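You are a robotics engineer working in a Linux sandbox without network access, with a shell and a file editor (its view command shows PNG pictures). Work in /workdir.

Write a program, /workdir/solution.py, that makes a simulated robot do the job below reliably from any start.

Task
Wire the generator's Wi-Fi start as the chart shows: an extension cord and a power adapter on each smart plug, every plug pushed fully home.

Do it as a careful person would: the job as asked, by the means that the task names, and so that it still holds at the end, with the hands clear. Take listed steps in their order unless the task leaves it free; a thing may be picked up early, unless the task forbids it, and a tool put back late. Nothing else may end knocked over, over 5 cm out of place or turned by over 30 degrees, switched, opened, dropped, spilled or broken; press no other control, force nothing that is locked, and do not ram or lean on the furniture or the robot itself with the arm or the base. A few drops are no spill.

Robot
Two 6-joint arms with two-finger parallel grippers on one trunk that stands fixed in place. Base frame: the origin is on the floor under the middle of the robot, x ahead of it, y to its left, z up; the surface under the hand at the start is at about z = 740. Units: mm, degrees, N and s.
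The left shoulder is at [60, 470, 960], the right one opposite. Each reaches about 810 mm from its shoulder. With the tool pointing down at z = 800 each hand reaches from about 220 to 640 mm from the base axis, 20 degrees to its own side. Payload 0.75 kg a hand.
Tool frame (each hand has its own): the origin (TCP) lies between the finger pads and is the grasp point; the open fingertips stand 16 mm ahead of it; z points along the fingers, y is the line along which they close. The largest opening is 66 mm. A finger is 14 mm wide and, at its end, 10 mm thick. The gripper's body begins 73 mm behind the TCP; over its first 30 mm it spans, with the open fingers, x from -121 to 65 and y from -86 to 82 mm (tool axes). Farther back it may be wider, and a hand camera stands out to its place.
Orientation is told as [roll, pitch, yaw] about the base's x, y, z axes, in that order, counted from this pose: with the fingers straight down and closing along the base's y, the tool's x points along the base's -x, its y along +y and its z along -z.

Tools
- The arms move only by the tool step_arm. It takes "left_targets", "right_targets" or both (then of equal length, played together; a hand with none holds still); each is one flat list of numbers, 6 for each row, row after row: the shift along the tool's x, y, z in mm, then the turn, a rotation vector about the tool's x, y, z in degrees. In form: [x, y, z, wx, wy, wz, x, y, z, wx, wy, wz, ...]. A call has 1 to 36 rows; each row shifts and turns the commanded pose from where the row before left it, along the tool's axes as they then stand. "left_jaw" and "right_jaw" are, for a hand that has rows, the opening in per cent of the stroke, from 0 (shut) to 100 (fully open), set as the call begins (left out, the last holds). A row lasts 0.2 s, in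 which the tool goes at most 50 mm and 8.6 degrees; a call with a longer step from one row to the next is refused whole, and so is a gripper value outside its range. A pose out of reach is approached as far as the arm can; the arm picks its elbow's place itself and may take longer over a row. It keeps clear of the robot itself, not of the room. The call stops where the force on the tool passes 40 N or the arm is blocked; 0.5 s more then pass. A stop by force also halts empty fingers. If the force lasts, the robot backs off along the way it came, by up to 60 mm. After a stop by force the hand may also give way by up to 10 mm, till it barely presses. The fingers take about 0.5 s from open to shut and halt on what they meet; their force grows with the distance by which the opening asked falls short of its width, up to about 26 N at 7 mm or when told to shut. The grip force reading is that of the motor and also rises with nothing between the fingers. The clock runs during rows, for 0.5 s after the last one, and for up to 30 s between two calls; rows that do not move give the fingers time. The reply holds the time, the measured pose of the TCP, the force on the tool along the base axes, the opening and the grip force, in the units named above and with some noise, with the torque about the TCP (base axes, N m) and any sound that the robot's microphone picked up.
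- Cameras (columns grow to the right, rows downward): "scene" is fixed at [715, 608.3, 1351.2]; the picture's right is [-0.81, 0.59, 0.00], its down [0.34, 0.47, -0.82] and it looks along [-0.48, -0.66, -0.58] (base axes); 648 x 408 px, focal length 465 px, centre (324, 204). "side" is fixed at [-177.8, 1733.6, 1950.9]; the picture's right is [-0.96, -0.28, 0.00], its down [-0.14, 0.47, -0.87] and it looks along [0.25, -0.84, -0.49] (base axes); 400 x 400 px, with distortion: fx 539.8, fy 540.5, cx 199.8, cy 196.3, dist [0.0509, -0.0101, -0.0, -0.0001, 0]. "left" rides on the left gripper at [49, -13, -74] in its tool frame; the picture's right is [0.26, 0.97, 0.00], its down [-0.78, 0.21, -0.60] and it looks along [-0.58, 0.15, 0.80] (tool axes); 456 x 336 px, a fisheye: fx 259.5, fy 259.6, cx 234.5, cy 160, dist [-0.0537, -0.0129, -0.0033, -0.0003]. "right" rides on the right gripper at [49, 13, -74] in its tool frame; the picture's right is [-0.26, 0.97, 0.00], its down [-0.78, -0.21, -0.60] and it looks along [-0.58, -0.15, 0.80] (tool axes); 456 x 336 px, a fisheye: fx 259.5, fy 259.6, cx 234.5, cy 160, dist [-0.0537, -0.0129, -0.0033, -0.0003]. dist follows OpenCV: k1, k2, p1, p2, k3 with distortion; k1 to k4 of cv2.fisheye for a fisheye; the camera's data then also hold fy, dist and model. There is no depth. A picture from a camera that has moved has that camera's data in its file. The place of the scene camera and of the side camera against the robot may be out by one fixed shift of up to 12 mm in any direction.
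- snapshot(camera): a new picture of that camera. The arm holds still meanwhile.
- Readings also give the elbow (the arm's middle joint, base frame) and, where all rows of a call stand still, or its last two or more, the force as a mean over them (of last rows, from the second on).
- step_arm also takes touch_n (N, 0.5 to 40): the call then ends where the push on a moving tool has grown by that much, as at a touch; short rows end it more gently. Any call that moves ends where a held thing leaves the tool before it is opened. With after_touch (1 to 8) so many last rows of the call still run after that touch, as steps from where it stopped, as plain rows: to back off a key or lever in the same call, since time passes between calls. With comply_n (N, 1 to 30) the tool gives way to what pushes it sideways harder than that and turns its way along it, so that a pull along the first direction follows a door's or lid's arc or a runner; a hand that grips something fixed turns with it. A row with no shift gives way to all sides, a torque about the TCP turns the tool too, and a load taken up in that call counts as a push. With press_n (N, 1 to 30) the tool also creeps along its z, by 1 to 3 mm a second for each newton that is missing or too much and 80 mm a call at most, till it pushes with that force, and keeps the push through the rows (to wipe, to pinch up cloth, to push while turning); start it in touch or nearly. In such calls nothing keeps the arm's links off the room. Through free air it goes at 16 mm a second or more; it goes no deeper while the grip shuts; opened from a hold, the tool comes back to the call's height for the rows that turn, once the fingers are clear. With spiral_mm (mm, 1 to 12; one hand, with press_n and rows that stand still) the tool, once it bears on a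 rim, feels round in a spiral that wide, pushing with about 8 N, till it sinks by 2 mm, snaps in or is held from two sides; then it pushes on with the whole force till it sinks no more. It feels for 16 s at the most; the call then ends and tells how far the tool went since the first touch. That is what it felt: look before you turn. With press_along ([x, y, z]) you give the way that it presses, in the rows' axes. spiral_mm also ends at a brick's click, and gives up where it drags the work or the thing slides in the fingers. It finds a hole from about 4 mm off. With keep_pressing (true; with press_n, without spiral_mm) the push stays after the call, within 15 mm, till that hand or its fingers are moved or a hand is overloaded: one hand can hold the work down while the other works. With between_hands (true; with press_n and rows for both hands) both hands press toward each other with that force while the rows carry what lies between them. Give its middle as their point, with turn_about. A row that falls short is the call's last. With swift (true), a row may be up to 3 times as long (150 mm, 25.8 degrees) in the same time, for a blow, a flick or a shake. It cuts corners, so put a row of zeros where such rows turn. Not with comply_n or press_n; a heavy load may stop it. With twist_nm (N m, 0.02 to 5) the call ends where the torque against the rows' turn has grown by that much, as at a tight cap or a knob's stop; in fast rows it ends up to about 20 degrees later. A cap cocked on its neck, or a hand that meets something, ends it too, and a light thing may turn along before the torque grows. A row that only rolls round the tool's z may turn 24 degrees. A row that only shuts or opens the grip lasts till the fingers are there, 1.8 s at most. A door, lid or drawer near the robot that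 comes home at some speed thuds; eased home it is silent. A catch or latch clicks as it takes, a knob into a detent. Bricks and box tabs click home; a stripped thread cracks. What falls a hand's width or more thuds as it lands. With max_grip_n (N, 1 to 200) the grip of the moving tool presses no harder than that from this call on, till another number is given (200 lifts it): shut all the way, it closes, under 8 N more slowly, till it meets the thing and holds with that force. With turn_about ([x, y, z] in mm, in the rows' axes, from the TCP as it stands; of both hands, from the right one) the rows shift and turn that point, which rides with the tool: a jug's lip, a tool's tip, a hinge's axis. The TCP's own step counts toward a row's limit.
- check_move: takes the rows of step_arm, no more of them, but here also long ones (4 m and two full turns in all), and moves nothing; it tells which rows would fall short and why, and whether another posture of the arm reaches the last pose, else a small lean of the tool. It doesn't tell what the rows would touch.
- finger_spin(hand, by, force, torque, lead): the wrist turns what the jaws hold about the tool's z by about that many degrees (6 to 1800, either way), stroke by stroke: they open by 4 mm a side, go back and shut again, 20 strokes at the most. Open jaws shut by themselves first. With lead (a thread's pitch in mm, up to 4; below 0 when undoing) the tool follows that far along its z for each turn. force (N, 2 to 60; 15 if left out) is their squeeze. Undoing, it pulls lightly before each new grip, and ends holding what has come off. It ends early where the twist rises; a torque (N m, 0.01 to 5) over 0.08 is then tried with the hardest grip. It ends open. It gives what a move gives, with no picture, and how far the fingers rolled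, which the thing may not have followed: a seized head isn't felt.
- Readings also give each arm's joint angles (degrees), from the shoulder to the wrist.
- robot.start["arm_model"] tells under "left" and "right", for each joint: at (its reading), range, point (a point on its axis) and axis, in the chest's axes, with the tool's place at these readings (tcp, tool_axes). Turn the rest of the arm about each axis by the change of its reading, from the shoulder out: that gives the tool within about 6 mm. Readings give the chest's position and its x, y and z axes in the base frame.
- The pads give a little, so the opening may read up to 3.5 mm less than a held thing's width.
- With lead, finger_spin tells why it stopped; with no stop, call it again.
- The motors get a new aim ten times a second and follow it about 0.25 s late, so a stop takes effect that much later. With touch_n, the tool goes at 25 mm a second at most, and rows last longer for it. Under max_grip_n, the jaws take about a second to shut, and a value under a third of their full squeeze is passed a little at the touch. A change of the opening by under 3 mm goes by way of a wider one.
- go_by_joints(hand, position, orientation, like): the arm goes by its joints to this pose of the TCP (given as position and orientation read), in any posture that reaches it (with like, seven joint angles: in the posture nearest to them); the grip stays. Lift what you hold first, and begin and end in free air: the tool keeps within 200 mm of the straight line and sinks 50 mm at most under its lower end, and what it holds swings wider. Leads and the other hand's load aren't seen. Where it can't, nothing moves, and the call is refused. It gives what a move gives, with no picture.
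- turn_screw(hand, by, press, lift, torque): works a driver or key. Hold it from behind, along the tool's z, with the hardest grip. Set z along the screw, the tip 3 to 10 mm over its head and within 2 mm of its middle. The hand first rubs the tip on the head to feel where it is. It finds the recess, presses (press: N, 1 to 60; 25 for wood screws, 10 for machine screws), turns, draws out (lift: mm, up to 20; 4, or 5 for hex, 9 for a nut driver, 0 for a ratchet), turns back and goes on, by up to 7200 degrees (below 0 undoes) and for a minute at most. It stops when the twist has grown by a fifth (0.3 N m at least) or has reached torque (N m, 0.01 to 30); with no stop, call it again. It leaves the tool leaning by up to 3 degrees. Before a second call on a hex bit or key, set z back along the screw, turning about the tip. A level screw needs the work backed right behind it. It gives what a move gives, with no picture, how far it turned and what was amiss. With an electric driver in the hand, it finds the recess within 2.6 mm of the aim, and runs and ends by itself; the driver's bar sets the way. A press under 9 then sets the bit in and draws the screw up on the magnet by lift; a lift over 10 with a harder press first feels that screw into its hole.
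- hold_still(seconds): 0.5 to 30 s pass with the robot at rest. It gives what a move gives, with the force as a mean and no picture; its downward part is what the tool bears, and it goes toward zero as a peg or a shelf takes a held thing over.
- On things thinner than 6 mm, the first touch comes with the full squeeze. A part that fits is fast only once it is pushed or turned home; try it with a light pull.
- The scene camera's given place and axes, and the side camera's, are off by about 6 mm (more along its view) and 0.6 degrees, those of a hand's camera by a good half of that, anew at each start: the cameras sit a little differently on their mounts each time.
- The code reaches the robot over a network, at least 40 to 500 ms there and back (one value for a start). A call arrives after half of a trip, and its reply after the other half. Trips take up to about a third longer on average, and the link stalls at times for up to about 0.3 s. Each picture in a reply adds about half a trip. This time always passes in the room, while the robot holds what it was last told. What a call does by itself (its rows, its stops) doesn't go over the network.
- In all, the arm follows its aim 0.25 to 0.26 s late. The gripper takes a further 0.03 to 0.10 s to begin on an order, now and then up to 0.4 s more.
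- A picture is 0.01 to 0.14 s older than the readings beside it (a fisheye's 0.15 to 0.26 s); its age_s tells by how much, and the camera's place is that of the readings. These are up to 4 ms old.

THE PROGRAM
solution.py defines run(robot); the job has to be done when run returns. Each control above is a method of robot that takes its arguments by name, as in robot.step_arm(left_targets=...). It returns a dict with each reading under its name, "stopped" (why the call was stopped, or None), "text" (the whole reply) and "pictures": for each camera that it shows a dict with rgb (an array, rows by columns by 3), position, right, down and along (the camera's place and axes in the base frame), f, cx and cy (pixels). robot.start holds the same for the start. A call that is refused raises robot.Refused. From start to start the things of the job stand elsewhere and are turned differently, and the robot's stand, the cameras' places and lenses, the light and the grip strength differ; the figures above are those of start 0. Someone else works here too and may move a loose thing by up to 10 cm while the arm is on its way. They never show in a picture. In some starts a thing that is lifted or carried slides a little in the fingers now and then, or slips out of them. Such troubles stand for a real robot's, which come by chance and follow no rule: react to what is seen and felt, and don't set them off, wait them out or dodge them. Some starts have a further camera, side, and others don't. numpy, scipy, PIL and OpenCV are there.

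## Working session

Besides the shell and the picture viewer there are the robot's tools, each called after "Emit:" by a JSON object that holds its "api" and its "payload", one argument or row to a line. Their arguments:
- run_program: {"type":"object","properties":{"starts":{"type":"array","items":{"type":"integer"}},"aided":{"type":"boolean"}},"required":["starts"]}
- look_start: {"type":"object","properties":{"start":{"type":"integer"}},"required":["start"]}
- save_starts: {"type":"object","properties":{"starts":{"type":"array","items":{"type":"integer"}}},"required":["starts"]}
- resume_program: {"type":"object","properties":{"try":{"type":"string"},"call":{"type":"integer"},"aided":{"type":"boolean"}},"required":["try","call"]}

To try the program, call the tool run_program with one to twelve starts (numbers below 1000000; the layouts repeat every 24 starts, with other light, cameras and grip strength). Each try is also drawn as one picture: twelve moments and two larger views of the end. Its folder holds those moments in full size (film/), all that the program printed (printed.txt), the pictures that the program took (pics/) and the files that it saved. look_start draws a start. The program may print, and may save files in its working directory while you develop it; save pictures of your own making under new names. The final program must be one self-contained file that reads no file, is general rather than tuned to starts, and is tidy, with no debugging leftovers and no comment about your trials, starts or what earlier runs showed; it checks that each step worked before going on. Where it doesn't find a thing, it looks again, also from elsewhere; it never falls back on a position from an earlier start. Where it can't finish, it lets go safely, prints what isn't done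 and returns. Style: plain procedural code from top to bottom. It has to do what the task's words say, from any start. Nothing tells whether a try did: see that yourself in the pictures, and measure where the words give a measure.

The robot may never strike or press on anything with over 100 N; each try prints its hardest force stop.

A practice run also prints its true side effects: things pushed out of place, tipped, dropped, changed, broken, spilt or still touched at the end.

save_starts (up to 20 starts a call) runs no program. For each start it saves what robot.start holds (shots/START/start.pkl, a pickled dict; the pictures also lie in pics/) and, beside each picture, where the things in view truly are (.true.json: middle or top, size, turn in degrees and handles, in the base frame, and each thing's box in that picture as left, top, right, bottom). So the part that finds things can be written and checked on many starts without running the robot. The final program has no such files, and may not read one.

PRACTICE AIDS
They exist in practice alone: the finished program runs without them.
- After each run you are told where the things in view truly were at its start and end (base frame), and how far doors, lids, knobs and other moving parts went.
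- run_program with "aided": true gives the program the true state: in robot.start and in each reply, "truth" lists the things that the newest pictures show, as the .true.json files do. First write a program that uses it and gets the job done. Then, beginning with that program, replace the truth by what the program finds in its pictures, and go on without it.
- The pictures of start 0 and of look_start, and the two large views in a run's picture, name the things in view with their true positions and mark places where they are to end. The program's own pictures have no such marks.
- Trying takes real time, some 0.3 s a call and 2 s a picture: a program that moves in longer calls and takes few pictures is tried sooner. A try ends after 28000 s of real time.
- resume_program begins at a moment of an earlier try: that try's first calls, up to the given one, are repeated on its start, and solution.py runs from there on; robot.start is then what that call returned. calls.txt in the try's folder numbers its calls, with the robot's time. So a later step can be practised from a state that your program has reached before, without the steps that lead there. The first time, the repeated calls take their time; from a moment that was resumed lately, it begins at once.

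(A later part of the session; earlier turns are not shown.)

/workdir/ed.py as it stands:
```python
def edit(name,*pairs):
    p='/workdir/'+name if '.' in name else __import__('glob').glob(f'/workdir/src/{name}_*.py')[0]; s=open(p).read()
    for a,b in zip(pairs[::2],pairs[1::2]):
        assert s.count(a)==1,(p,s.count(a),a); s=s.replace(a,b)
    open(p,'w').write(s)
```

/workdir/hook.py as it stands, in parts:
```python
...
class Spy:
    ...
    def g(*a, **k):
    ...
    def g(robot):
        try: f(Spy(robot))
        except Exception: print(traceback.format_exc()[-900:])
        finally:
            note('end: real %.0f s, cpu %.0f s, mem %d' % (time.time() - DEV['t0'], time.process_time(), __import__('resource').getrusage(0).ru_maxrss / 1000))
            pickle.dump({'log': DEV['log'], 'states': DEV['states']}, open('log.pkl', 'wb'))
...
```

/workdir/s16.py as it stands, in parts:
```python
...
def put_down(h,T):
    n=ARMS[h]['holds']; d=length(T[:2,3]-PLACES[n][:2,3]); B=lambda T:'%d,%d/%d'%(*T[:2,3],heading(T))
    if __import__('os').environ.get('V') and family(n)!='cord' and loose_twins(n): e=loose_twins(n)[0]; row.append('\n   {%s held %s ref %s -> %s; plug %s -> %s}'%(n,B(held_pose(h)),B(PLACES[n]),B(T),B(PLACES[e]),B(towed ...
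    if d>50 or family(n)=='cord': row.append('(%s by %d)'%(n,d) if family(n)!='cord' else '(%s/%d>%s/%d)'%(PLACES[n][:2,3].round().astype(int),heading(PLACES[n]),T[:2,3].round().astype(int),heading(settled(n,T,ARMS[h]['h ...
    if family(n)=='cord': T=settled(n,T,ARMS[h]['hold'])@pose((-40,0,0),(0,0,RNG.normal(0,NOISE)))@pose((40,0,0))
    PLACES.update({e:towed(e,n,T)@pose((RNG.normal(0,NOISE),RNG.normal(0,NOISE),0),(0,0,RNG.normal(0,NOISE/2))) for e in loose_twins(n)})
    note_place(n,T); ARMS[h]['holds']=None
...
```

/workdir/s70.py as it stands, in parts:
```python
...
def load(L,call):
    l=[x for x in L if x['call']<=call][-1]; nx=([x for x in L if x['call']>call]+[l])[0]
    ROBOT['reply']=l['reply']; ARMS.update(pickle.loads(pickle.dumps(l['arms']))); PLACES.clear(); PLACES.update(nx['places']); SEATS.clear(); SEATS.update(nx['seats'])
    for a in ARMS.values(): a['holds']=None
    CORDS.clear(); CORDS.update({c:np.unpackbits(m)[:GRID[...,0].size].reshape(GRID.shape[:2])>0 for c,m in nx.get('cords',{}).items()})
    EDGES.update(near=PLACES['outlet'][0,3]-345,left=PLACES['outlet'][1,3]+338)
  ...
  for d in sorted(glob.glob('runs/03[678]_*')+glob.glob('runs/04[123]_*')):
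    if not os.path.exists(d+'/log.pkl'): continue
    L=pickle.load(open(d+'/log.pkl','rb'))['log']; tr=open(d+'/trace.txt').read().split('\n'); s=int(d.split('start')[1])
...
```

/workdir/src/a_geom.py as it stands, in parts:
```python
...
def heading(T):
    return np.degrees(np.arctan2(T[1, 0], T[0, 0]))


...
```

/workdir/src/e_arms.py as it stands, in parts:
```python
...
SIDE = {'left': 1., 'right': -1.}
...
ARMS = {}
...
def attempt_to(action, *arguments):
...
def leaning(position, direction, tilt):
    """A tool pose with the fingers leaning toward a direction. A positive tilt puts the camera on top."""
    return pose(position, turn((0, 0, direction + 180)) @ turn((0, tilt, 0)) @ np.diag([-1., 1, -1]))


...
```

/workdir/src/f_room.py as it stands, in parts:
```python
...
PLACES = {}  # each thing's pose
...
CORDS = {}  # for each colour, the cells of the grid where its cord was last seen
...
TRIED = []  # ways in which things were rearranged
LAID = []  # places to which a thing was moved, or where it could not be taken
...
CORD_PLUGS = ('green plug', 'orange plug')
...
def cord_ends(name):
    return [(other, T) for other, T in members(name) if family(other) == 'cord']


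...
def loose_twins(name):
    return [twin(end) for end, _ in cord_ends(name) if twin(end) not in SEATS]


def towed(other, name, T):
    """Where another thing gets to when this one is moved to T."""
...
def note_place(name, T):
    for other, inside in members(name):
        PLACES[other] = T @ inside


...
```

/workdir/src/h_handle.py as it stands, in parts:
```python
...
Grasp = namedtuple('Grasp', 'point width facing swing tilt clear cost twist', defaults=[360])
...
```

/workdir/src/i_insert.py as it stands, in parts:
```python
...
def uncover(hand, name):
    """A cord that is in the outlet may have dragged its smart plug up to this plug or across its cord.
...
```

```bash
cd /workdir; python3 - <<'E'
from ed import edit
edit('h','''        point, width, clear = ((13, 0), 14, 3) if name in CORD_PLUGS else ((17, 0), 26.6, 9)
        grasps += [Grasp(point, width, facing, 0, tilt, clear, .7)
''','''        holds = [((13, 0), 14, 3, .7)] if name in CORD_PLUGS else [((17, 0), 26.6, 9, .7), ((40, 0), 17, 7, 1.1)]
        grasps += [Grasp(point, width, facing, 0, tilt, clear, cost) for point, width, clear, cost in holds
''')
E
cat > s76.py <<'E'
__name__='x'; exec(open('s70.py').read())
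B=lambda T:'%d,%d/%d'%(*T[:2,3],heading(T))
PARK={h:leaning((330, 330 * SIDE[h], 930), -90 * SIDE[h], 35) for h in SIDE}
def tool_now(h): return PARK[h]
def opening_now(h): return 66
def park(h): pass
def find(*a): pass
def take(h,n,g,w): ARMS[h].update(hold=g); print('   take',h,n,g.point,g.facing,g.swing,g.tilt,w,TRIED[-1:] ); G['n']=n; [CORDS.pop(e.split()[0],None) for e,_ in cord_ends(n)]
def check_grasp(*a): pass
G={}
def put_down(h,T):
    n=G['n']; print('   ',B(PLACES[n]),'->',B(T)); PLACES.update({e:towed(e,n,T) for e in loose_twins(n)}); note_place(n,T)
for run,call,name in eval(sys.argv[1]):
    L=pickle.load(open(glob.glob('runs/'+run)[0]+'/log.pkl','rb'))['log']; load(L,call); print(run,call,name,B(PLACES[name])); TRIED.clear(); LAID.clear(); t=time.time()
    if name in CORD_PLUGS: uncover('left',name)
    attempt_to(pick,'left',name); print('   %.0f s'%(time.time()-t))
E
python3 s76.py '[("043_start208",620,"green plug"),("043_start208",547,"orange plug"),("043_start168",574,"green plug"),("043_start168",600,"green plug"),("043_start168",618,"green plug"),("043_start192",339,"orange socket"),("043_start192",445,"orange plug"),("043_start178",396,"orange plug"),("043_start202",395,"orange plug"),("043_start184",457,"orange plug")]'
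```

```text
043_start208 620 green plug 482,29/-107
   take left green plug (-40, 0) 180 0 -43 False [('green plug', 0)]
    482,29/-107 -> 535,91/-47
   take left green plug (-14, 0) 0 0 32 True [('green plug', 0)]
   2 s
043_start208 547 orange plug 380,-78/-66
   take left orange plug (-40, 0) 180 0 -24 False [('orange plug', 0)]
    380,-78/-66 -> 357,-59/-81
   take left orange plug (-14, 0) 0 0 39 True [('orange plug', 0)]
   3 s
043_start168 574 green plug 396,26/-111
   take right red smart plug (-18.5, 5.1) 0 0 12 False []
    453,-13/93 -> 493,-13/93
   take left green plug (-14, 0) 0 0 35 True []
   0 s
043_start168 600 green plug 413,-25/-104
   take right red smart plug (-18.5, 5.1) 180 0 -50 False []
    455,-12/94 -> 515,-12/94
   take left green plug (-14, 0) 0 0 35 True []
   0 s
043_start168 618 green plug 429,39/-102
   take right red smart plug (-18.5, 5.1) 0 0 24 False []
    462,20/94 -> 522,-19/94
   take left green plug (-14, 0) 0 0 35 True []
   0 s
043_start192 339 orange socket 424,-18/-67
   take left orange socket (-14, 0) 0 0 35 True []
   0 s
043_start192 445 orange plug 516,-15/-42
   take right green plug (13, 0) 0 0 -24 False [('orange plug', 1)]
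    503,-57/-64 -> 483,-97/-64
   take left orange plug (-14, 0) 0 -15 35 True [('orange plug', 1)]
   1 s
043_start178 396 orange plug 545,145/39
   take left orange plug (-14, 0) 0 0 12 False [('orange plug', 8)]
    545,145/39 -> 528,112/-20
   take left orange plug (-14, 0) 180 0 -12 False [('orange plug', 0)]
    528,112/-20 -> 541,65/-65
   take left orange plug (-14, 0) 0 0 35 True [('orange plug', 0)]
   96 s
043_start202 395 orange plug 550,181/-2
   take left red smart plug (-18.5, 5.1) 0 0 -35 False [('orange plug', 3)]
    494,-33/126 -> 303,129/96
   take left orange plug (-14, 0) 0 0 35 True [('orange plug', 3)]
   31 s
043_start184 457 orange plug 368,-163/-100
   take right red smart plug (-18.5, 5.1) 0 0 0 False [('orange plug', 5)]
    318,-155/78 -> 308,-234/108
   take right orange plug (-14, 0) 0 0 0 False [('orange plug', 0)]
    376,-199/-66 -> 352,-160/-81
   take left orange plug (-14, 0) 0 0 39 True [('orange plug', 0)]
   56 s
```

```bash
cd /workdir && ls && cat mk.sh && cat hook.py && cat t.py | head -50 && wc -l src/*.py
```

```text
__pycache__
a1.py
a2.py
a3.py
crop.py
det0.pkl
det1.pkl
dev0.py
dev1.py
dev_arm.py
devviz.py
e1.py
e16.py
e17.py
e18.py
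e19.py
e20.py
e21.py
e22.py
e23.py
e24.py
e25.py
e26.py
e27.py
e28.py
e29.py
e30.py
e31.py
e32.py
e33.py
e34.py
ed.py
ev.sh
fetches.pkl
fits0.pkl
hook.py
lay0.pkl
lay1.pkl
lk.py
mk.sh
mont.py
off.py
old
pics
runs
s1.py
s10.py
s11.py
s12.py
s13.py
s14.py
s15.py
s16.py
s17.py
s18.py
s19.py
s2.py
s20.py
s21.py
s22.py
s23.py
s24.py
s25.py
s26.py
s27.py
s28.py
s3.py
s30.py
s31.py
s32.py
s33.py
s34.py
s35.py
s36.py
s37.py
s38.py
s39.py
s4.py
s40.py
s41.py
s42.py
s43.py
s44.py
s45.py
s46.py
s47.py
s48.py
s49.py
s5.py
s50.py
s51.py
s52.py
s53.py
s54.py
s55.py
s56.py
s57.py
s58.py
s59.py
s6.py
s60.py
s61.py
s62.py
s63.py
s64.py
s65.py
s66.py
s67.py
s68.py
s69.py
s7.py
s70.py
s71.py
s72.py
s73.py
s74.py
s75.py
s76.py
s8.py
s9.py
shots
show.py
sm.sh
solution.py
src
start0
t.py
t2.py
t3.py
t4.py
t5.py
tips.sh
tr.sh
v
vp.sh
#!/bin/bash
# no arguments: the final program; else the sources with the given development files
cd /workdir; cat src/*.py "$@" > solution.py; python3 -m py_compile solution.py


# ================= development hook
import pickle, time, sys, traceback
np.set_printoptions(precision=1, suppress=True, linewidth=200)
DEV = {'call': 0, 'depth': 0, 'log': [], 'quiet': 0, 'out': open('trace.txt', 'w', buffering=1), 't0': time.time(), 'states': {}}
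def note(*a): print('%4d %5.0f' % (DEV['call'], ROBOT['reply']['time'] if ROBOT else 0), ' ' * DEV['depth'], *a, file=DEV['out'])
class Spy:
    def __init__(s, r): s.r, s.start, s.Refused = r, r.start, r.Refused
    def snapshot(s, **k):
        r = s.r.snapshot(**k); DEV['call'] += 1; DEV['truth'] = r.get('truth'); return r
    def step_arm(s, **k):
        if DEV['call'] > 820: raise RuntimeError('development cutoff')
        r = s.r.step_arm(**k); DEV['call'] += 1
        extra = [l for l in r['text'].split('\n') if not l.startswith(('time', 'left_', 'right_', 'chest', 'left joints', 'right joints', 'truth', 'stops so far'))]
        if extra: note('TEXT', extra)
        if DEV.get('loud'):
            ROBOT['reply'] = r
            note('   ', *[f"{h[0]} p{tool_now(h)[:3,3]} F{np.array(r[h+'_force'])} o{r[h+'_opening']}" for h in SIDE if h + '_targets' in k])
        return r
def brief(v):
    if isinstance(v, (dict, list)): return ''
    if isinstance(v, Grasp): return 'G(%s f%d s%d t%d)' % (v.point, v.facing, v.swing, v.tilt)
    if isinstance(v, np.ndarray) and v.shape == (4, 4): return '%s/%.0f' % (v[:3, 3].round(), heading(v))
    return str(v) if isinstance(v, (str, int, bool, float, np.ndarray)) else '.'
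def traced(name, loud=False, after=None):
    f = globals()[name]
    def g(*a, **k):
        note(name, *map(brief, a)); DEV['depth'] += 1; was = DEV.get('loud'); DEV['loud'] = loud or was
        try:
            r = f(*a, **k)
            if after: after(r, *a)
            return r
        except Trouble as t:
            if not hasattr(t, 'told'): note('TROUBLE', t); t.told = True
            raise
        finally: DEV['depth'] -= 1; DEV['loud'] = was
    globals()[name] = g
def plain_arms(): return pickle.loads(pickle.dumps({h: {**a, 'hold': tuple(a.get('hold') or ())} for h, a in ARMS.items()}))
def overlay(view, shape, T, cov):
    e = outline(view, shape, T, cov, spacing=2.5)
    if len(e['pixels']):
        m, c = find_edges(view, e, 1.); view['entry']['dots'].append((np.float32(e['pixels']), (c > .3) & (abs(m) < 1)))
_look, _refine, _fit_pair, _detect = look, refine, fit_pair, detect
def look(hand, picture=None):
    view = _look(hand, picture); f = sys._getframe(1)
    tag = f.f_back.f_code.co_name if f.f_code.co_name[0] == '<' else f.f_code.co_name
    view['entry'] = {'call': DEV['call'], 'hand': hand, 'tag': tag, 'dots': [], 'joints': view['joints'], 'camera': view['camera'], 'truth': DEV.get('truth'),
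                     'arms': plain_arms(), 'reply': {k: v for k, v in ROBOT['reply'].items() if k not in ('pictures', 'truth', 'arm_model')}, 'cords': {c: np.packbits(m) for c, m in CORDS.items()}, 'places': dict(PLACES), 'seats': dict(SEATS)}
    DEV['log'].append(view['entry']); return view
def detect(view, shape, *r):
    DEV['quiet'] += 1; R = _detect(view, shape, *r); DEV['quiet'] -= 1
    for f in R: overlay(view, shape, f['T'], view['covering'])
    return R
def refine(view, shape, guess, *a, **k):
    f = _refine(view, shape, guess, *a, **k)
    if not DEV['quiet']:
        if view['entry']['tag'] != 'measure': overlay(view, shape, f['T'], view['covering'])
        note('fit m%.2f sh%.2f' % (f['match'], f['share']), 'd', offset(inverse(guess) @ seen_pose(f)))
    return f
def fit_pair(views, shapes, poses, priors, spreads, *a):
    P, m = _fit_pair(views, shapes, poses, priors, spreads, *a)
    for k, v in enumerate(views):
        own = P[k + 1]; oth = own @ (inverse(P[0]) if k else P[0])
        overlay(v, shapes[k], own, v['covering'] + (covers(shapes[1 - k], oth) if len(views) > 1 else [])); overlay(v, shapes[1 - k], oth, v['covering'] + covers(shapes[k], own))
        v['entry']['pair'] = (poses, priors, P)
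    note('pair', np.round(m, 2).tolist(), 'dX', offset(inverse(priors[0]) @ P[0]), 'slip', *[offset(inverse(a) @ b) for a, b in zip(priors[1:], P[1:])])
    return P, m
_measure = measure
def measure(hand, host, link, *a):
    link = _measure(hand, host, link, *a); home = anchor(host) @ link @ DEV['seat']
    note('tips', prong_tips(hand, home), 'ang', angles(inverse(home) @ held_pose(hand)))
    return link
_insert = insert
def insert(hand, host, seat):
    DEV['seat'] = seat; return _insert(hand, host, seat)
def checkpoint(*a):
    DEV['states'][DEV['call']] = pickle.dumps((PLACES, SEATS, plain_arms())); note('checkpoint')
def restore(robot, folder, call):
    D = pickle.load(open(f'/workdir/runs/{folder}/log.pkl', 'rb'))
    P, S, A = pickle.loads(D['states'][call]) if call in D['states'] else [(l['places'], l['seats'], l['arms']) for l in D['log'] if l['call'] == call][0]
    for a in A.values(): a['hold'] = a['hold'] and Grasp(*a['hold'])
    PLACES.update(P); SEATS.update(S); ARMS.update(A); DEV['call'] = call
    ROBOT.update(robot=robot, reply=robot.start)
for n in ('recover', 'find', 'rearrange', 'fetch', 'make_way', 'bring_closer', 'make_room', 'hand_over', 'put_down', 'let_go', 'park', 'lay_down', 'sight', 'enter', 'within_reach', 'stand_by', 'uncover', 'tow', 'unbury'): traced(n)
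for n in ('plug_into_box', 'join', 'pick', 'insert'): traced(n, after=checkpoint)
traced('push', True); traced('slide'); traced('check_plug')
traced('survey', after=lambda r, *a: (note(r, EDGES, ARMS['left']['bias'], ARMS['right']['bias'], *[f'{n} {brief(T)}' for n, T in PLACES.items()]), checkpoint()))
traced('take', after=lambda r, h, *a: note('opening', opening_now(h)))
traced('glance'); traced('meeting', after=lambda r, *a: note('meet', brief(r[1]), brief(r[2])))
traced('check_grasp', after=lambda r, h, *a: note('pads', carry(inverse(ARMS[h]['grasp']), (0, 0, 8)), 'lean %.0f' % np.degrees(np.arcsin(ARMS[h]['grasp'][2, 0]))))
_run_up = run_up
def run_up(hand, T, *d):
    _run_up(hand, T, *d); note('run_up miss', offset(inverse(T) @ tool_now(hand)))
_grip, _onward = grip, onward
def onward(hand, T): DEV['goal'] = T; return _onward(hand, T)
def grip(hand, opening):
    if opening == 0: note('before shutting: miss (base)', tool_now(hand)[:3, 3] - DEV['goal'][:3, 3], 'F', np.array(ROBOT['reply'][hand + '_force']))
    _grip(hand, opening)
def developing(f):
    def g(robot):
        try: f(Spy(robot))
        except Exception: print(traceback.format_exc()[-900:])
        finally:
            note('end: real %.0f s, cpu %.0f s, mem %d' % (time.time() - DEV['t0'], time.process_time(), __import__('resource').getrusage(0).ru_maxrss / 1000))
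            pickle.dump({'log': DEV['log'], 'states': DEV['states']}, open('log.pkl', 'wb'))
    return g
run = developing(run)
    65 src/a_geom.py
   141 src/b_shapes.py
   235 src/c_vision.py
   130 src/d_detect.py
   223 src/e_arms.py
   249 src/f_room.py
   259 src/g_look.py
   453 src/h_handle.py
   294 src/i_insert.py
    57 src/j_run.py
  2106 total
```

```bash
cd /workdir && sed -i "s/'tow', 'unbury'): traced(n)/'tow', 'unbury', 'seek'): traced(n)/" hook.py && rm -rf old/src_044 && cp -r src old/src_044 && ./mk.sh hook.py t.py && awk 'length>120' src/*.py | wc -l
```

```text
0
```

Emit:
{"api": "run_program", "payload": {
  "starts": [216,226,232,223,229,236,227,237]
}}

```text
start 216: the program ran to its end; ended at 1144 s after 542 calls; force stops 0; side effects: none; picture: runs/044_start216/film.png
truly, at the start (base frame, mm): short orange extension cord middle [344.0, 224.0, 749.0]; short orange cord socket middle [392.0, 80.0, 750.0], turned -149.0 degrees; short orange cord plug middle [452.0, 105.0, 751.0], turned -149.0 degrees; short green extension cord middle [305.0, 222.0, 748.0]; short green cord socket middle [265.0, 74.0, 750.0], turned 175.0 degrees; short green cord plug middle [314.0, 63.0, 753.0], turned 172.0 degrees; adapter lead middle [453.0, -323.0, 743.0]; power adapter middle [432.0, -165.0, 755.0], turned 17.0 degrees; barrel plug middle [493.0, -144.0, 746.0], turned 17.0 degrees; adapter lead middle [246.0, -427.0, 742.0]; power adapter middle [286.0, -256.0, 755.0], turned -24.0 degrees; barrel plug middle [345.0, -279.0, 746.0], turned -24.0 degrees; green taped smart plug middle [419.0, -11.0, 755.0], turned 168.0 degrees; red taped smart plug middle [520.0, -49.0, 755.0], turned -172.0 degrees; wiring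 chart middle [710.0, -22.0, 873.0], turned -95.0 degrees
truly, at the end (base frame, mm): short orange extension cord middle [472.0, 212.0, 784.0]; short orange cord socket middle [472.0, 3.0, 756.0], turned -173.0 degrees; short orange cord plug middle [548.0, 231.0, 797.0], turned 91.0 degrees; short green extension cord middle [464.0, 215.0, 787.0]; short green cord socket middle [364.0, 41.0, 755.0], turned 160.0 degrees; short green cord plug middle [548.0, 169.0, 798.0], turned 90.0 degrees; adapter lead middle [466.0, -302.0, 764.0]; power adapter middle [482.0, -75.0, 755.0], turned 7.0 degrees; barrel plug middle [550.0, -289.0, 792.0], turned 73.0 degrees; adapter lead middle [386.0, -295.0, 758.0]; power adapter middle [338.0, -34.0, 755.0], turned -20.0 degrees; barrel plug middle [550.0, -351.0, 792.0], turned 59.0 degrees; red taped smart plug middle [472.0, -34.0, 756.0], turned -173.0 degrees; green taped smart plug middle [347.0, 8.0, 755.0], turned 160.0 degrees
Everything is plugged in.

start 226: the program ran to its end; ended at 1347 s after 623 calls; force stops 0; side effects: none; picture: runs/044_start226/film.png
truly, at the start (base frame, mm): short orange extension cord middle [434.0, 332.0, 746.0]; short orange cord socket middle [456.0, 178.0, 750.0], turned -161.0 degrees; short orange cord plug middle [517.0, 197.0, 750.0], turned -161.0 degrees; short green extension cord middle [399.0, 365.0, 768.0]; short green cord socket middle [316.0, 238.0, 754.0], turned 63.0 degrees; short green cord plug middle [374.0, 211.0, 756.0], turned 80.0 degrees; adapter lead middle [502.0, -319.0, 743.0]; power adapter middle [488.0, -164.0, 755.0], turned 19.0 degrees; barrel plug middle [548.0, -141.0, 746.0], turned 19.0 degrees; adapter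 lead middle [396.0, -408.0, 743.0]; power adapter middle [338.0, -242.0, 755.0], turned 9.0 degrees; barrel plug middle [401.0, -230.0, 746.0], turned 9.0 degrees; green taped smart plug middle [437.0, -22.0, 755.0], turned 176.0 degrees; red taped smart plug middle [541.0, -1.0, 755.0], turned -174.0 degrees; wiring chart middle [731.0, 24.0, 873.0], turned -102.0 degrees
truly, at the end (base frame, mm): short orange extension cord middle [526.0, 282.0, 789.0]; short orange cord socket middle [532.0, 105.0, 756.0], turned 151.0 degrees; short orange cord plug middle [598.0, 282.0, 797.0], turned 91.0 degrees; short green extension cord middle [514.0, 286.0, 809.0]; short green cord socket middle [400.0, 133.0, 756.0], turned 149.0 degrees; short green cord plug middle [598.0, 220.0, 796.0], turned 90.0 degrees; adapter lead middle [461.0, -196.0, 758.0]; power adapter middle [494.0, 36.0, 755.0], turned -29.0 degrees; barrel plug middle [600.0, -239.0, 791.0], turned 76.0 degrees; adapter lead middle [424.0, -201.0, 759.0]; power adapter middle [359.0, 65.0, 755.0], turned -31.0 degrees; barrel plug middle [600.0, -301.0, 791.0], turned 75.0 degrees; green taped smart plug middle [377.0, 104.0, 755.0], turned 149.0 degrees; red taped smart plug middle [510.0, 75.0, 756.0], turned 151.0 degrees
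Trouble: the orange plug is out of reach.
Everything is plugged in.

start 232: the program ran to its end; ended at 1107 s after 554 calls; force stops 3, the hardest at 50 N; side effects: none; picture: runs/044_start232/film.png
truly, at the start (base frame, mm): short orange extension cord middle [389.0, 165.0, 745.0]; short orange cord socket middle [310.0, 37.0, 750.0], turned 163.0 degrees; short orange cord plug middle [362.0, 5.0, 750.0], turned 160.0 degrees; short green extension cord middle [342.0, 300.0, 746.0]; short green cord socket middle [314.0, 146.0, 750.0], turned -177.0 degrees; short green cord plug middle [413.0, 151.0, 757.0], turned -166.0 degrees; adapter lead middle [491.0, -386.0, 743.0]; power adapter middle [448.0, -231.0, 755.0], turned 23.0 degrees; barrel plug middle [506.0, -204.0, 746.0], turned 23.0 degrees; adapter lead middle [379.0, -255.0, 743.0]; power adapter middle [335.0, -85.0, 755.0], turned 4.0 degrees; barrel plug middle [399.0, -78.0, 746.0], turned 4.0 degrees; green taped smart plug middle [460.0, -50.0, 755.0], turned -159.0 degrees; red taped smart plug middle [586.0, 1.0, 755.0], turned -156.0 degrees
truly, at the end (base frame, mm): short orange extension cord middle [583.0, 346.0, 827.0]; short orange cord socket middle [443.0, 298.0, 756.0], turned 146.0 degrees; short orange cord plug middle [597.0, 282.0, 798.0], turned 90.0 degrees; short green extension cord middle [574.0, 313.0, 811.0]; short green cord socket middle [460.0, 187.0, 761.0], turned 150.0 degrees; short green cord plug middle [598.0, 219.0, 797.0], turned 90.0 degrees; adapter lead middle [471.0, -26.0, 764.0]; power adapter middle [398.0, 232.0, 756.0], turned -34.0 degrees; barrel plug middle [600.0, -239.0, 791.0], turned 73.0 degrees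; adapter lead middle [457.0, -152.0, 758.0]; power adapter middle [421.0, 118.0, 758.0], turned -30.0 degrees; barrel plug middle [600.0, -301.0, 792.0], turned 134.0 degrees; red taped smart plug middle [418.0, 269.0, 756.0], turned 146.0 degrees; green taped smart plug middle [437.0, 157.0, 759.0], turned 150.0 degrees
Trouble: the arm fell short.
Trouble: stopped in row 26 (left hand): the arm was blocked; the commanded pose is now the measured one.
Trouble: stopped in row 14 (left hand): the force on the tool passed its limit at 49 N (the readings are from after the stop); the commanded pose is now the measured one.
Trouble: stopped in row 4 (left hand): the force on the tool passed its limit at 50 N (the readings are from after the stop); the commanded pose is now the measured one.
Trouble: stopped in row 4 (left hand): the force on the tool passed its limit at 50 N (the readings are from after the stop); the commanded pose is now the measured one.
Trouble: the green plug is nowhere to be seen.
Everything is plugged in.

start 223: the program ran to its end; ended at 1347 s after 579 calls; force stops 0; side effects: none; picture: runs/044_start223/film.png
truly, at the start (base frame, mm): short orange extension cord middle [497.0, 77.0, 749.0]; short orange cord socket middle [520.0, -22.0, 750.0], turned 158.0 degrees; short orange cord plug middle [573.0, -51.0, 750.0], turned 159.0 degrees; short green extension cord middle [372.0, 163.0, 745.0]; short green cord socket middle [272.0, 47.0, 750.0], turned 150.0 degrees; short green cord plug middle [320.0, 11.0, 750.0], turned 150.0 degrees; adapter lead middle [447.0, -414.0, 743.0]; power adapter middle [449.0, -244.0, 755.0], turned -3.0 degrees; barrel plug middle [513.0, -245.0, 746.0], turned -3.0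 degrees; adapter lead middle [242.0, -466.0, 741.0]; power adapter middle [292.0, -298.0, 755.0], turned -27.0 degrees; barrel plug middle [350.0, -325.0, 746.0], turned -27.0 degrees; green taped smart plug middle [346.0, -77.0, 755.0], turned -171.0 degrees; red taped smart plug middle [468.0, -105.0, 755.0], turned 149.0 degrees
truly, at the end (base frame, mm): short orange extension cord middle [473.0, 234.0, 788.0]; short orange cord socket middle [471.0, 97.0, 756.0], turned 153.0 degrees; short orange cord plug middle [548.0, 181.0, 798.0], turned 90.0 degrees; short green extension cord middle [471.0, 193.0, 821.0]; short green cord socket middle [378.0, 42.0, 756.0], turned 154.0 degrees; short green cord plug middle [548.0, 119.0, 797.0], turned 90.0 degrees; adapter lead middle [444.0, -254.0, 761.0]; power adapter middle [435.0, 27.0, 755.0], turned -27.0 degrees; barrel plug middle [550.0, -339.0, 791.0], turned 61.0 degrees; adapter lead middle [386.0, -302.0, 757.0]; power adapter middle [344.0, -29.0, 755.0], turned -25.0 degrees; barrel plug middle [550.0, -401.0, 791.0], turned 62.0 degrees; red taped smart plug middle [450.0, 67.0, 755.0], turned 153.0 degrees; green taped smart plug middle [357.0, 11.0, 756.0], turned 155.0 degrees
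Everything is plugged in.

start 229: the program ran to its end; ended at 1160 s after 456 calls; force stops 0; side effects: none; picture: runs/044_start229/film.png
truly, at the start (base frame, mm): short orange extension cord middle [504.0, 298.0, 747.0]; short orange cord socket middle [457.0, 157.0, 750.0], turned 168.0 degrees; short orange cord plug middle [515.0, 137.0, 750.0], turned 168.0 degrees; short green extension cord middle [421.0, 265.0, 745.0]; short green cord socket middle [313.0, 157.0, 750.0], turned 146.0 degrees; short green cord plug middle [358.0, 118.0, 750.0], turned 146.0 degrees; adapter lead middle [499.0, -277.0, 743.0]; power adapter middle [495.0, -108.0, 755.0], turned 0.0 degrees; barrel plug middle [559.0, -105.0, 746.0], turned 0.0 degrees; adapter lead middle [327.0, -389.0, 743.0]; power adapter middle [355.0, -216.0, 755.0], turned -20.0 degrees; barrel plug middle [416.0, -236.0, 746.0], turned -20.0 degrees; green taped smart plug middle [390.0, -2.0, 755.0], turned 178.0 degrees; red taped smart plug middle [582.0, 5.0, 755.0], turned 155.0 degrees; wiring chart middle [797.0, 27.0, 873.0], turned -84.0 degrees
truly, at the end (base frame, mm): short orange extension cord middle [521.0, 342.0, 822.0]; short orange cord socket middle [481.0, 178.0, 756.0], turned 167.0 degrees; short orange cord plug middle [598.0, 281.0, 797.0], turned 90.0 degrees; short green extension cord middle [526.0, 301.0, 822.0]; short green cord socket middle [426.0, 157.0, 757.0], turned 152.0 degrees; short green cord plug middle [598.0, 219.0, 796.0], turned 90.0 degrees; adapter lead middle [503.0, -182.0, 764.0]; power adapter middle [463.0, 101.0, 755.0], turned -13.0 degrees; barrel plug middle [600.0, -239.0, 791.0], turned 74.0 degrees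; adapter lead middle [435.0, -189.0, 757.0]; power adapter middle [390.0, 87.0, 755.0], turned -28.0 degrees; barrel plug middle [600.0, -301.0, 792.0], turned 74.0 degrees; green taped smart plug middle [405.0, 126.0, 756.0], turned 152.0 degrees; red taped smart plug middle [468.0, 143.0, 756.0], turned 167.0 degrees
Everything is plugged in.

start 236: the program ran to its end; ended at 1471 s after 658 calls; force stops 9, the hardest at 64 N; side effects: none; picture: runs/044_start236/film.png
truly, at the start (base frame, mm): short orange extension cord middle [575.0, 248.0, 785.0]; short orange cord socket middle [471.0, 150.0, 749.0], turned 160.0 degrees; short orange cord plug middle [524.0, 120.0, 750.0], turned 156.0 degrees; short green extension cord middle [409.0, 334.0, 745.0]; short green cord socket middle [315.0, 213.0, 750.0], turned 153.0 degrees; short green cord plug middle [366.0, 179.0, 750.0], turned 153.0 degrees; adapter lead middle [508.0, -420.0, 743.0]; power adapter middle [439.0, -259.0, 755.0], turned 13.0 degrees; barrel plug middle [501.0, -243.0, 746.0], turned 13.0 degrees; adapter lead middle [370.0, -358.0, 743.0]; power adapter middle [334.0, -210.0, 755.0], turned 30.0 degrees; barrel plug middle [389.0, -175.0, 746.0], turned 30.0 degrees; green taped smart plug middle [453.0, 6.0, 755.0], turned -177.0 degrees; red taped smart plug middle [534.0, -9.0, 755.0], turned 179.0 degrees; wiring chart middle [792.0, -8.0, 873.0], turned -82.0 degrees
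truly, at the end (base frame, mm): short orange extension cord middle [501.0, 365.0, 865.0]; short orange cord socket middle [392.0, 324.0, 755.0], turned 134.0 degrees; short orange cord plug middle [597.0, 282.0, 798.0], turned 90.0 degrees; short green extension cord middle [433.0, 229.0, 835.0]; short green cord socket middle [359.0, 107.0, 754.0], turned -179.0 degrees; short green cord plug middle [597.0, 219.0, 797.0], turned 90.0 degrees; adapter lead middle [444.0, -8.0, 763.0]; power adapter middle [335.0, 268.0, 755.0], turned -45.0 degrees; barrel plug middle [600.0, -238.0, 792.0], turned 73.0 degrees; adapter lead middle [424.0, -226.0, 756.0]; power adapter middle [360.0, 27.0, 755.0], turned 1.0 degrees; barrel plug middle [601.0, -301.0, 792.0], turned 74.0 degrees; red taped smart plug middle [362.0, 302.0, 756.0], turned 135.0 degrees; green taped smart plug middle [354.0, 70.0, 756.0], turned -179.0 degrees
Trouble: stopped in row 28 (left hand): the arm was blocked; the commanded pose is now the measured one.
Trouble: stopped in row 7 (left hand): the force on the tool passed its limit at 54 N (the readings are from after the stop); the commanded pose is now the measured one.
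Trouble: stopped in row 3 (left hand): the force on the tool passed its limit at 50 N (the readings are from after the stop); the commanded pose is now the measured one.
Trouble: stopped in row 3 (left hand): the force on the tool passed its limit at 50 N (the readings are from after the stop); the commanded pose is now the measured one.
Trouble: stopped in row 3 (left hand): the force on the tool passed its limit at 44 N (the readings are from after the stop); the commanded pose is now the measured one.
Trouble: stopped in row 3 (left hand): the force on the tool passed its limit at 64 N (the readings are from after the stop); the commanded pose is now the measured one.
Trouble: stopped in row 3 (left hand): the force on the tool passed its limit at 52 N (the readings are from after the stop); the commanded pose is now the measured one.
Trouble: stopped in row 3 (left hand): the force on the tool passed its limit at 55 N (the readings are from after the stop); the commanded pose is now the measured one.
Trouble: stopped in row 3 (left hand): the force on the tool passed its limit at 54 N (the readings are from after the stop); the commanded pose is now the measured one.
Trouble: the orange plug has come out of the outlet.
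Trouble: stopped in row 16 (left hand): the force on the tool passed its limit at 40 N (the readings are from after the stop); the commanded pose is now the measured one.
Trouble: stopped in row 6 (left hand): the arm was blocked; the commanded pose is now the measured one.
Everything is plugged in.

start 227: the program ran to its end; ended at 1845 s after 821 calls; force stops 1, the hardest at 41 N; side effects: rig green cord plug is still touched; picture: runs/044_start227/film.png
truly, at the start (base frame, mm): short orange extension cord middle [422.0, 247.0, 747.0]; short orange cord socket middle [479.0, 106.0, 751.0], turned -147.0 degrees; short orange cord plug middle [530.0, 129.0, 750.0], turned -147.0 degrees; short green extension cord middle [391.0, 127.0, 745.0]; short green cord socket middle [302.0, 5.0, 750.0], turned 158.0 degrees; short green cord plug middle [354.0, -32.0, 750.0], turned 155.0 degrees; adapter lead middle [510.0, -468.0, 743.0]; power adapter middle [462.0, -300.0, 755.0], turned 5.0 degrees; barrel plug middle [526.0, -291.0, 746.0], turned 5.0 degrees; adapter lead middle [400.0, -328.0, 743.0]; power adapter middle [392.0, -195.0, 755.0], turned 37.0 degrees; barrel plug middle [441.0, -154.0, 746.0], turned 37.0 degrees; green taped smart plug middle [456.0, -81.0, 755.0], turned 178.0 degrees; red taped smart plug middle [540.0, -66.0, 755.0], turned -175.0 degrees; wiring chart middle [741.0, -105.0, 873.0], turned -86.0 degrees
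truly, at the end (base frame, mm): short orange extension cord middle [505.0, 288.0, 775.0]; short orange cord socket middle [409.0, 120.0, 755.0], turned 164.0 degrees; short orange cord plug middle [597.0, 232.0, 798.0], turned 90.0 degrees; short green extension cord middle [202.0, -75.0, 206.0]; short green cord socket middle [245.0, -177.0, 422.0], turned -93.0 degrees; short green cord plug middle [123.0, 56.0, 156.0], turned -11.0 degrees; adapter lead middle [465.0, -226.0, 763.0]; power adapter middle [386.0, 44.0, 755.0], turned -16.0 degrees; barrel plug middle [600.0, -289.0, 791.0], turned 74.0 degrees; adapter lead middle [366.0, -240.0, 730.0]; power adapter middle [250.0, -180.0, 501.0], turned 86.0 degrees; barrel plug middle [599.0, -351.0, 791.0], turned 133.0 degrees; red taped smart plug middle [394.0, 86.0, 755.0], turned 164.0 degrees; wiring chart middle [741.0, -105.0, 873.0], turned -86.0 degrees
Trouble: the green plug does not enter the outlet.
Trouble: stopped in row 9 (left hand): the force on the tool passed its limit at 41 N (the readings are from after the stop); the commanded pose is now the measured one.
Trouble: the green plug is nowhere to be seen.
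Trouble: the green plug is nowhere to be seen.
Trouble: the green smart plug is nowhere to be seen.
Trouble: the green smart plug is lost.
Trouble: the green plug is nowhere to be seen.
Trouble: the green plug is nowhere to be seen.
Trouble: the green plug is nowhere to be seen.
olution.py", line 1043, in travel
    follow(hand, max(routes, key=lambda route: route[0])[1], pace, **options)
    ~~~~~~^^^^^^^^^^^^^^^^^^^^^^^^^^^^^^^^^^^^^^^^^^^^^^^^^^^^^^^^^^^^^^^^^^^
  File "solution.py", line 753, in follow
    drive({hand: [aim_for(hand, q, np.clip(change / .05, -1, 1)) for q, change in zip(waypoints, changes)]},
    ~~~~~^^^^^^^^^^^^^^^^^^^^^^^^^^^^^^^^^^^^^^^^^^^^^^^^^^^^^^^^^^^^^^^^^^^^^^^^^^^^^^^^^^^^^^^^^^^^^^^^^^^
          pace, **options)
          ^^^^^^^^^^^^^^^^
  File "solution.py", line 722, in drive
    reply = ROBOT['reply'] = listen(ROBOT['robot'].step_arm(**options))
                                    ~~~~~~~~~~~~~~~~~~~~~~~^^^^^^^^^^^
  File "solution.py", line 2119, in step_arm
    if DEV['call'] > 820: raise RuntimeError('development cutoff')
                          ^^^^^^^^^^^^^^^^^^^^^^^^^^^^^^^^^^^^^^^^
RuntimeError: development cutoff

start 237: the program ran to its end; ended at 1127 s after 531 calls; force stops 14, the hardest at 62 N; side effects: rig orange cord is still touched; picture: runs/044_start237/film.png
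truly, at the start (base frame, mm): short orange extension cord middle [601.0, 199.0, 793.0]; short orange cord socket middle [507.0, 100.0, 750.0], turned 149.0 degrees; short orange cord plug middle [553.0, 59.0, 750.0], turned 144.0 degrees; short green extension cord middle [343.0, 278.0, 745.0]; short green cord socket middle [322.0, 127.0, 750.0], turned -177.0 degrees; short green cord plug middle [382.0, 122.0, 750.0], turned -177.0 degrees; adapter lead middle [417.0, -308.0, 743.0]; power adapter middle [461.0, -138.0, 755.0], turned -26.0 degrees; barrel plug middle [520.0, -164.0, 746.0], turned -26.0 degrees; adapter lead middle [373.0, -441.0, 743.0]; power adapter middle [320.0, -274.0, 755.0], turned 5.0 degrees; barrel plug middle [382.0, -268.0, 746.0], turned -6.0 degrees; green taped smart plug middle [454.0, 3.0, 755.0], turned -168.0 degrees; red taped smart plug middle [576.0, -36.0, 755.0], turned 156.0 degrees
truly, at the end (base frame, mm): short orange extension cord middle [347.0, 374.0, 973.0]; short orange cord socket middle [402.0, 324.0, 866.0], turned -101.0 degrees; short orange cord plug middle [395.0, 296.0, 873.0], turned -105.0 degrees; short green extension cord middle [539.0, 123.0, 840.0]; short green cord socket middle [362.0, 42.0, 756.0], turned 114.0 degrees; short green cord plug middle [599.0, 168.0, 797.0], turned 90.0 degrees; adapter lead middle [497.0, -11.0, 783.0]; power adapter middle [397.0, 282.0, 797.0], turned 79.0 degrees; barrel plug middle [600.0, -288.0, 792.0], turned 73.0 degrees; adapter lead middle [459.0, -181.0, 761.0]; power adapter middle [290.0, 10.0, 755.0], turned -66.0 degrees; barrel plug middle [600.0, -351.0, 791.0], turned 61.0 degrees; red taped smart plug middle [400.0, 300.0, 836.0], turned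 -101.0 degrees; green taped smart plug middle [327.0, 32.0, 756.0], turned 114.0 degrees
the tool passed its limit at 48 N (the readings are from after the stop); the commanded pose is now the measured one.
Trouble: stopped in row 4 (left hand): the force on the tool passed its limit at 46 N (the readings are from after the stop); the commanded pose is now the measured one.
Trouble: stopped in row 4 (left hand): the force on the tool passed its limit at 47 N (the readings are from after the stop); the commanded pose is now the measured one.
Trouble: stopped in row 7 (left hand): the force on the tool passed its limit at 42 N (the readings are from after the stop); the commanded pose is now the measured one.
Trouble: stopped in row 8 (left hand): the force on the tool passed its limit at 46 N (the readings are from after the stop); the commanded pose is now the measured one.
Trouble: stopped in row 5 (left hand): the force on the tool passed its limit at 45 N (the readings are from after the stop); the commanded pose is now the measured one.
Trouble: the green smart plug is lost.
Trouble: stopped in row 3 (left hand): the force on the tool passed its limit at 62 N (the readings are from after the stop); the commanded pose is now the measured one.
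Trouble: stopped in row 3 (left hand): the force on the tool passed its limit at 58 N (the readings are from after the stop); the commanded pose is now the measured one.
Trouble: stopped in row 3 (left hand): the force on the tool passed its limit at 49 N (the readings are from after the stop); the commanded pose is now the measured one.
Trouble: stopped in row 6 (left hand): the force on the tool passed its limit at 42 N (the readings are from after the stop); the commanded pose is now the measured one.
Trouble: stopped in row 24 (left hand): the arm was blocked; the commanded pose is now the measured one.
Trouble: stopped in row 17 (left hand): the force on the tool passed its limit at 51 N (the readings are from after the stop); the commanded pose is now the measured one.
Trouble: stopped in row 4 (left hand): the force on the tool passed its limit at 52 N (the readings are from after the stop); the commanded pose is now the measured one.
Trouble: stopped in row 8 (left hand): the force on the tool passed its limit at 46 N (the readings are from after the stop); the commanded pose is now the measured one.
Trouble: stopped in row 10 (left hand): the force on the tool passed its limit at 43 N (the readings are from after the stop); the commanded pose is now the measured one.
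Everything is plugged in.
```

```bash
cd /workdir && cat sm.sh tr.sh && for s in 237 236 232 227; do echo == $s; grep -n -E "TROUBLE|TEXT" runs/044_start$s/trace.txt | cut -c1-170 | head -14; done
```

```text
#!/bin/bash
# summary of a run's traces
for d in /workdir/runs/$1_start*; do echo "== $(basename $d) $(tail -1 $d/trace.txt | sed 's/  */ /g') | $(grep -c 'heard: snap' $d/trace.txt) snaps | $(tail -1 $d/printed.txt | cut -c1-120)"; grep "TROUBLE\|heard: pop\|heard: thud" $d/trace.txt | sed 's/  */ /g; s/TROUBLE //' | cut -d' ' -f2,4- | cut -c1-80 | head -${2:-8}; done
#!/bin/bash
# tr.sh RUN FROM TO
awk -v a=$2 -v b=$3 '$1>=a && $1<=b' /workdir/runs/$1/trace.txt | grep -v "checkpoint\| sight \|within_reach\|check_grasp" | sed 's/  */ /g; s/\[ /[/g; s/ \]/]/g; s/-0\. /0 /g; s/\. / /g' | cut -d' ' -f2,4- | cut -c1-${4:-150}
== 237
50:  44   108     TEXT ['heard: snap']
100:  74   170     TEXT ['heard: snap']
183: 127   266     TEXT ['heard: snap']
288: 184   370     TEXT ['heard: snap']
400: 262   537     TEXT ['heard: snap']
517: 331   664     TEXT ['heard: snap']
776: 422   871     TEXT ['heard: snap']
786: 426   880      TEXT ['the left wrist leant on something, up to 12 N', 'stopped in row 35 (left hand): the arm was blocked; the commanded pose is now the measured one
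787: 426   888      TROUBLE stopped in row 35 (left hand): the arm was blocked; the commanded pose is now the measured one
789: 427   888    TEXT ['the left wrist leant on something, up to 6 N']
792: 428   889     TEXT ['the left wrist leant on something, up to 5 N', 'stopped in row 17 (left hand): the force on the tool passed its limit at 48 N (the readings are 
793: 428   894     TROUBLE stopped in row 17 (left hand): the force on the tool passed its limit at 48 N (the readings are from after the stop); the commanded pose is now
795: 429   894     TEXT ['stopped in row 4 (left hand): the force on the tool passed its limit at 46 N (the readings are from after the stop); the commanded pose is now t
796: 429   896     TROUBLE stopped in row 4 (left hand): the force on the tool passed its limit at 46 N (the readings are from after the stop); the commanded pose is now 
== 236
47:  42   111     TEXT ['heard: snap']
103:  76   183     TEXT ['heard: snap']
220: 157   354     TEXT ['heard: snap']
329: 218   468     TEXT ['heard: snap']
450: 304   668     TEXT ['heard: snap']
562: 366   787     TEXT ['heard: snap']
827: 432   943    TEXT ['heard: snap']
836: 435   952      TEXT ['stopped in row 28 (left hand): the arm was blocked; the commanded pose is now the measured one']
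837: 435   959      TROUBLE stopped in row 28 (left hand): the arm was blocked; the commanded pose is now the measured one
841: 437   961     TEXT ['stopped in row 7 (left hand): the force on the tool passed its limit at 54 N (the readings are from after the stop); the commanded pose is now t
842: 437   963     TROUBLE stopped in row 7 (left hand): the force on the tool passed its limit at 54 N (the readings are from after the stop); the commanded pose is now 
844: 438   963     TEXT ['stopped in row 3 (left hand): the force on the tool passed its limit at 50 N (the readings are from after the stop); the commanded pose is now t
845: 438   966     TROUBLE stopped in row 3 (left hand): the force on the tool passed its limit at 50 N (the readings are from after the stop); the commanded pose is now 
847: 439   966     TEXT ['stopped in row 3 (left hand): the force on the tool passed its limit at 50 N (the readings are from after the stop); the commanded pose is now t
== 232
50:  44   107     TEXT ['heard: snap']
119:  88   196     TEXT ['heard: snap']
217: 152   311     TEXT ['heard: snap']
341: 226   431     TEXT ['heard: snap']
458: 310   615     TEXT ['heard: snap']
569: 374   722     TEXT ['heard: snap']
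574: 379   737    TEXT ['left hand out of reach, approached as far as the arm can: row 14 (row 14: the arm is stretched; short by 2.0 mm and 6.0 degrees)']
575: 379   740    TROUBLE the arm fell short
651: 421   821     TEXT ['heard: snap']
661: 425   830      TEXT ['stopped in row 26 (left hand): the arm was blocked; the commanded pose is now the measured one']
662: 425   836      TROUBLE stopped in row 26 (left hand): the arm was blocked; the commanded pose is now the measured one
666: 427   837     TEXT ['stopped in row 14 (left hand): the force on the tool passed its limit at 49 N (the readings are from after the stop); the commanded pose is now 
667: 427   841     TROUBLE stopped in row 14 (left hand): the force on the tool passed its limit at 49 N (the readings are from after the stop); the commanded pose is now
669: 428   841     TEXT ['stopped in row 4 (left hand): the force on the tool passed its limit at 50 N (the readings are from after the stop); the commanded pose is now t
== 227
48:  43   112     TEXT ['heard: snap']
115:  85   207     TEXT ['heard: snap']
221: 154   362     TEXT ['heard: snap']
317: 204   459     TEXT ['heard: snap']
444: 292   650     TEXT ['heard: snap']
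553: 353   768     TEXT ['heard: snap']
655: 416   902     TEXT ['heard: snap']
777: 495  1109     TROUBLE the green plug is not seen at the outlet
792: 500  1119    TROUBLE the green plug does not enter the outlet
797: 503  1123     TEXT ['stopped in row 9 (left hand): the force on the tool passed its limit at 41 N (the readings are from after the stop); the commanded pose is now t
798: 503  1126     TROUBLE stopped in row 9 (left hand): the force on the tool passed its limit at 41 N (the readings are from after the stop); the commanded pose is now 
802: 510  1144      TEXT ['heard: thud']
851: 559  1258     TROUBLE the green plug is nowhere to be seen
900: 606  1363       TROUBLE the green plug is nowhere to be seen
```

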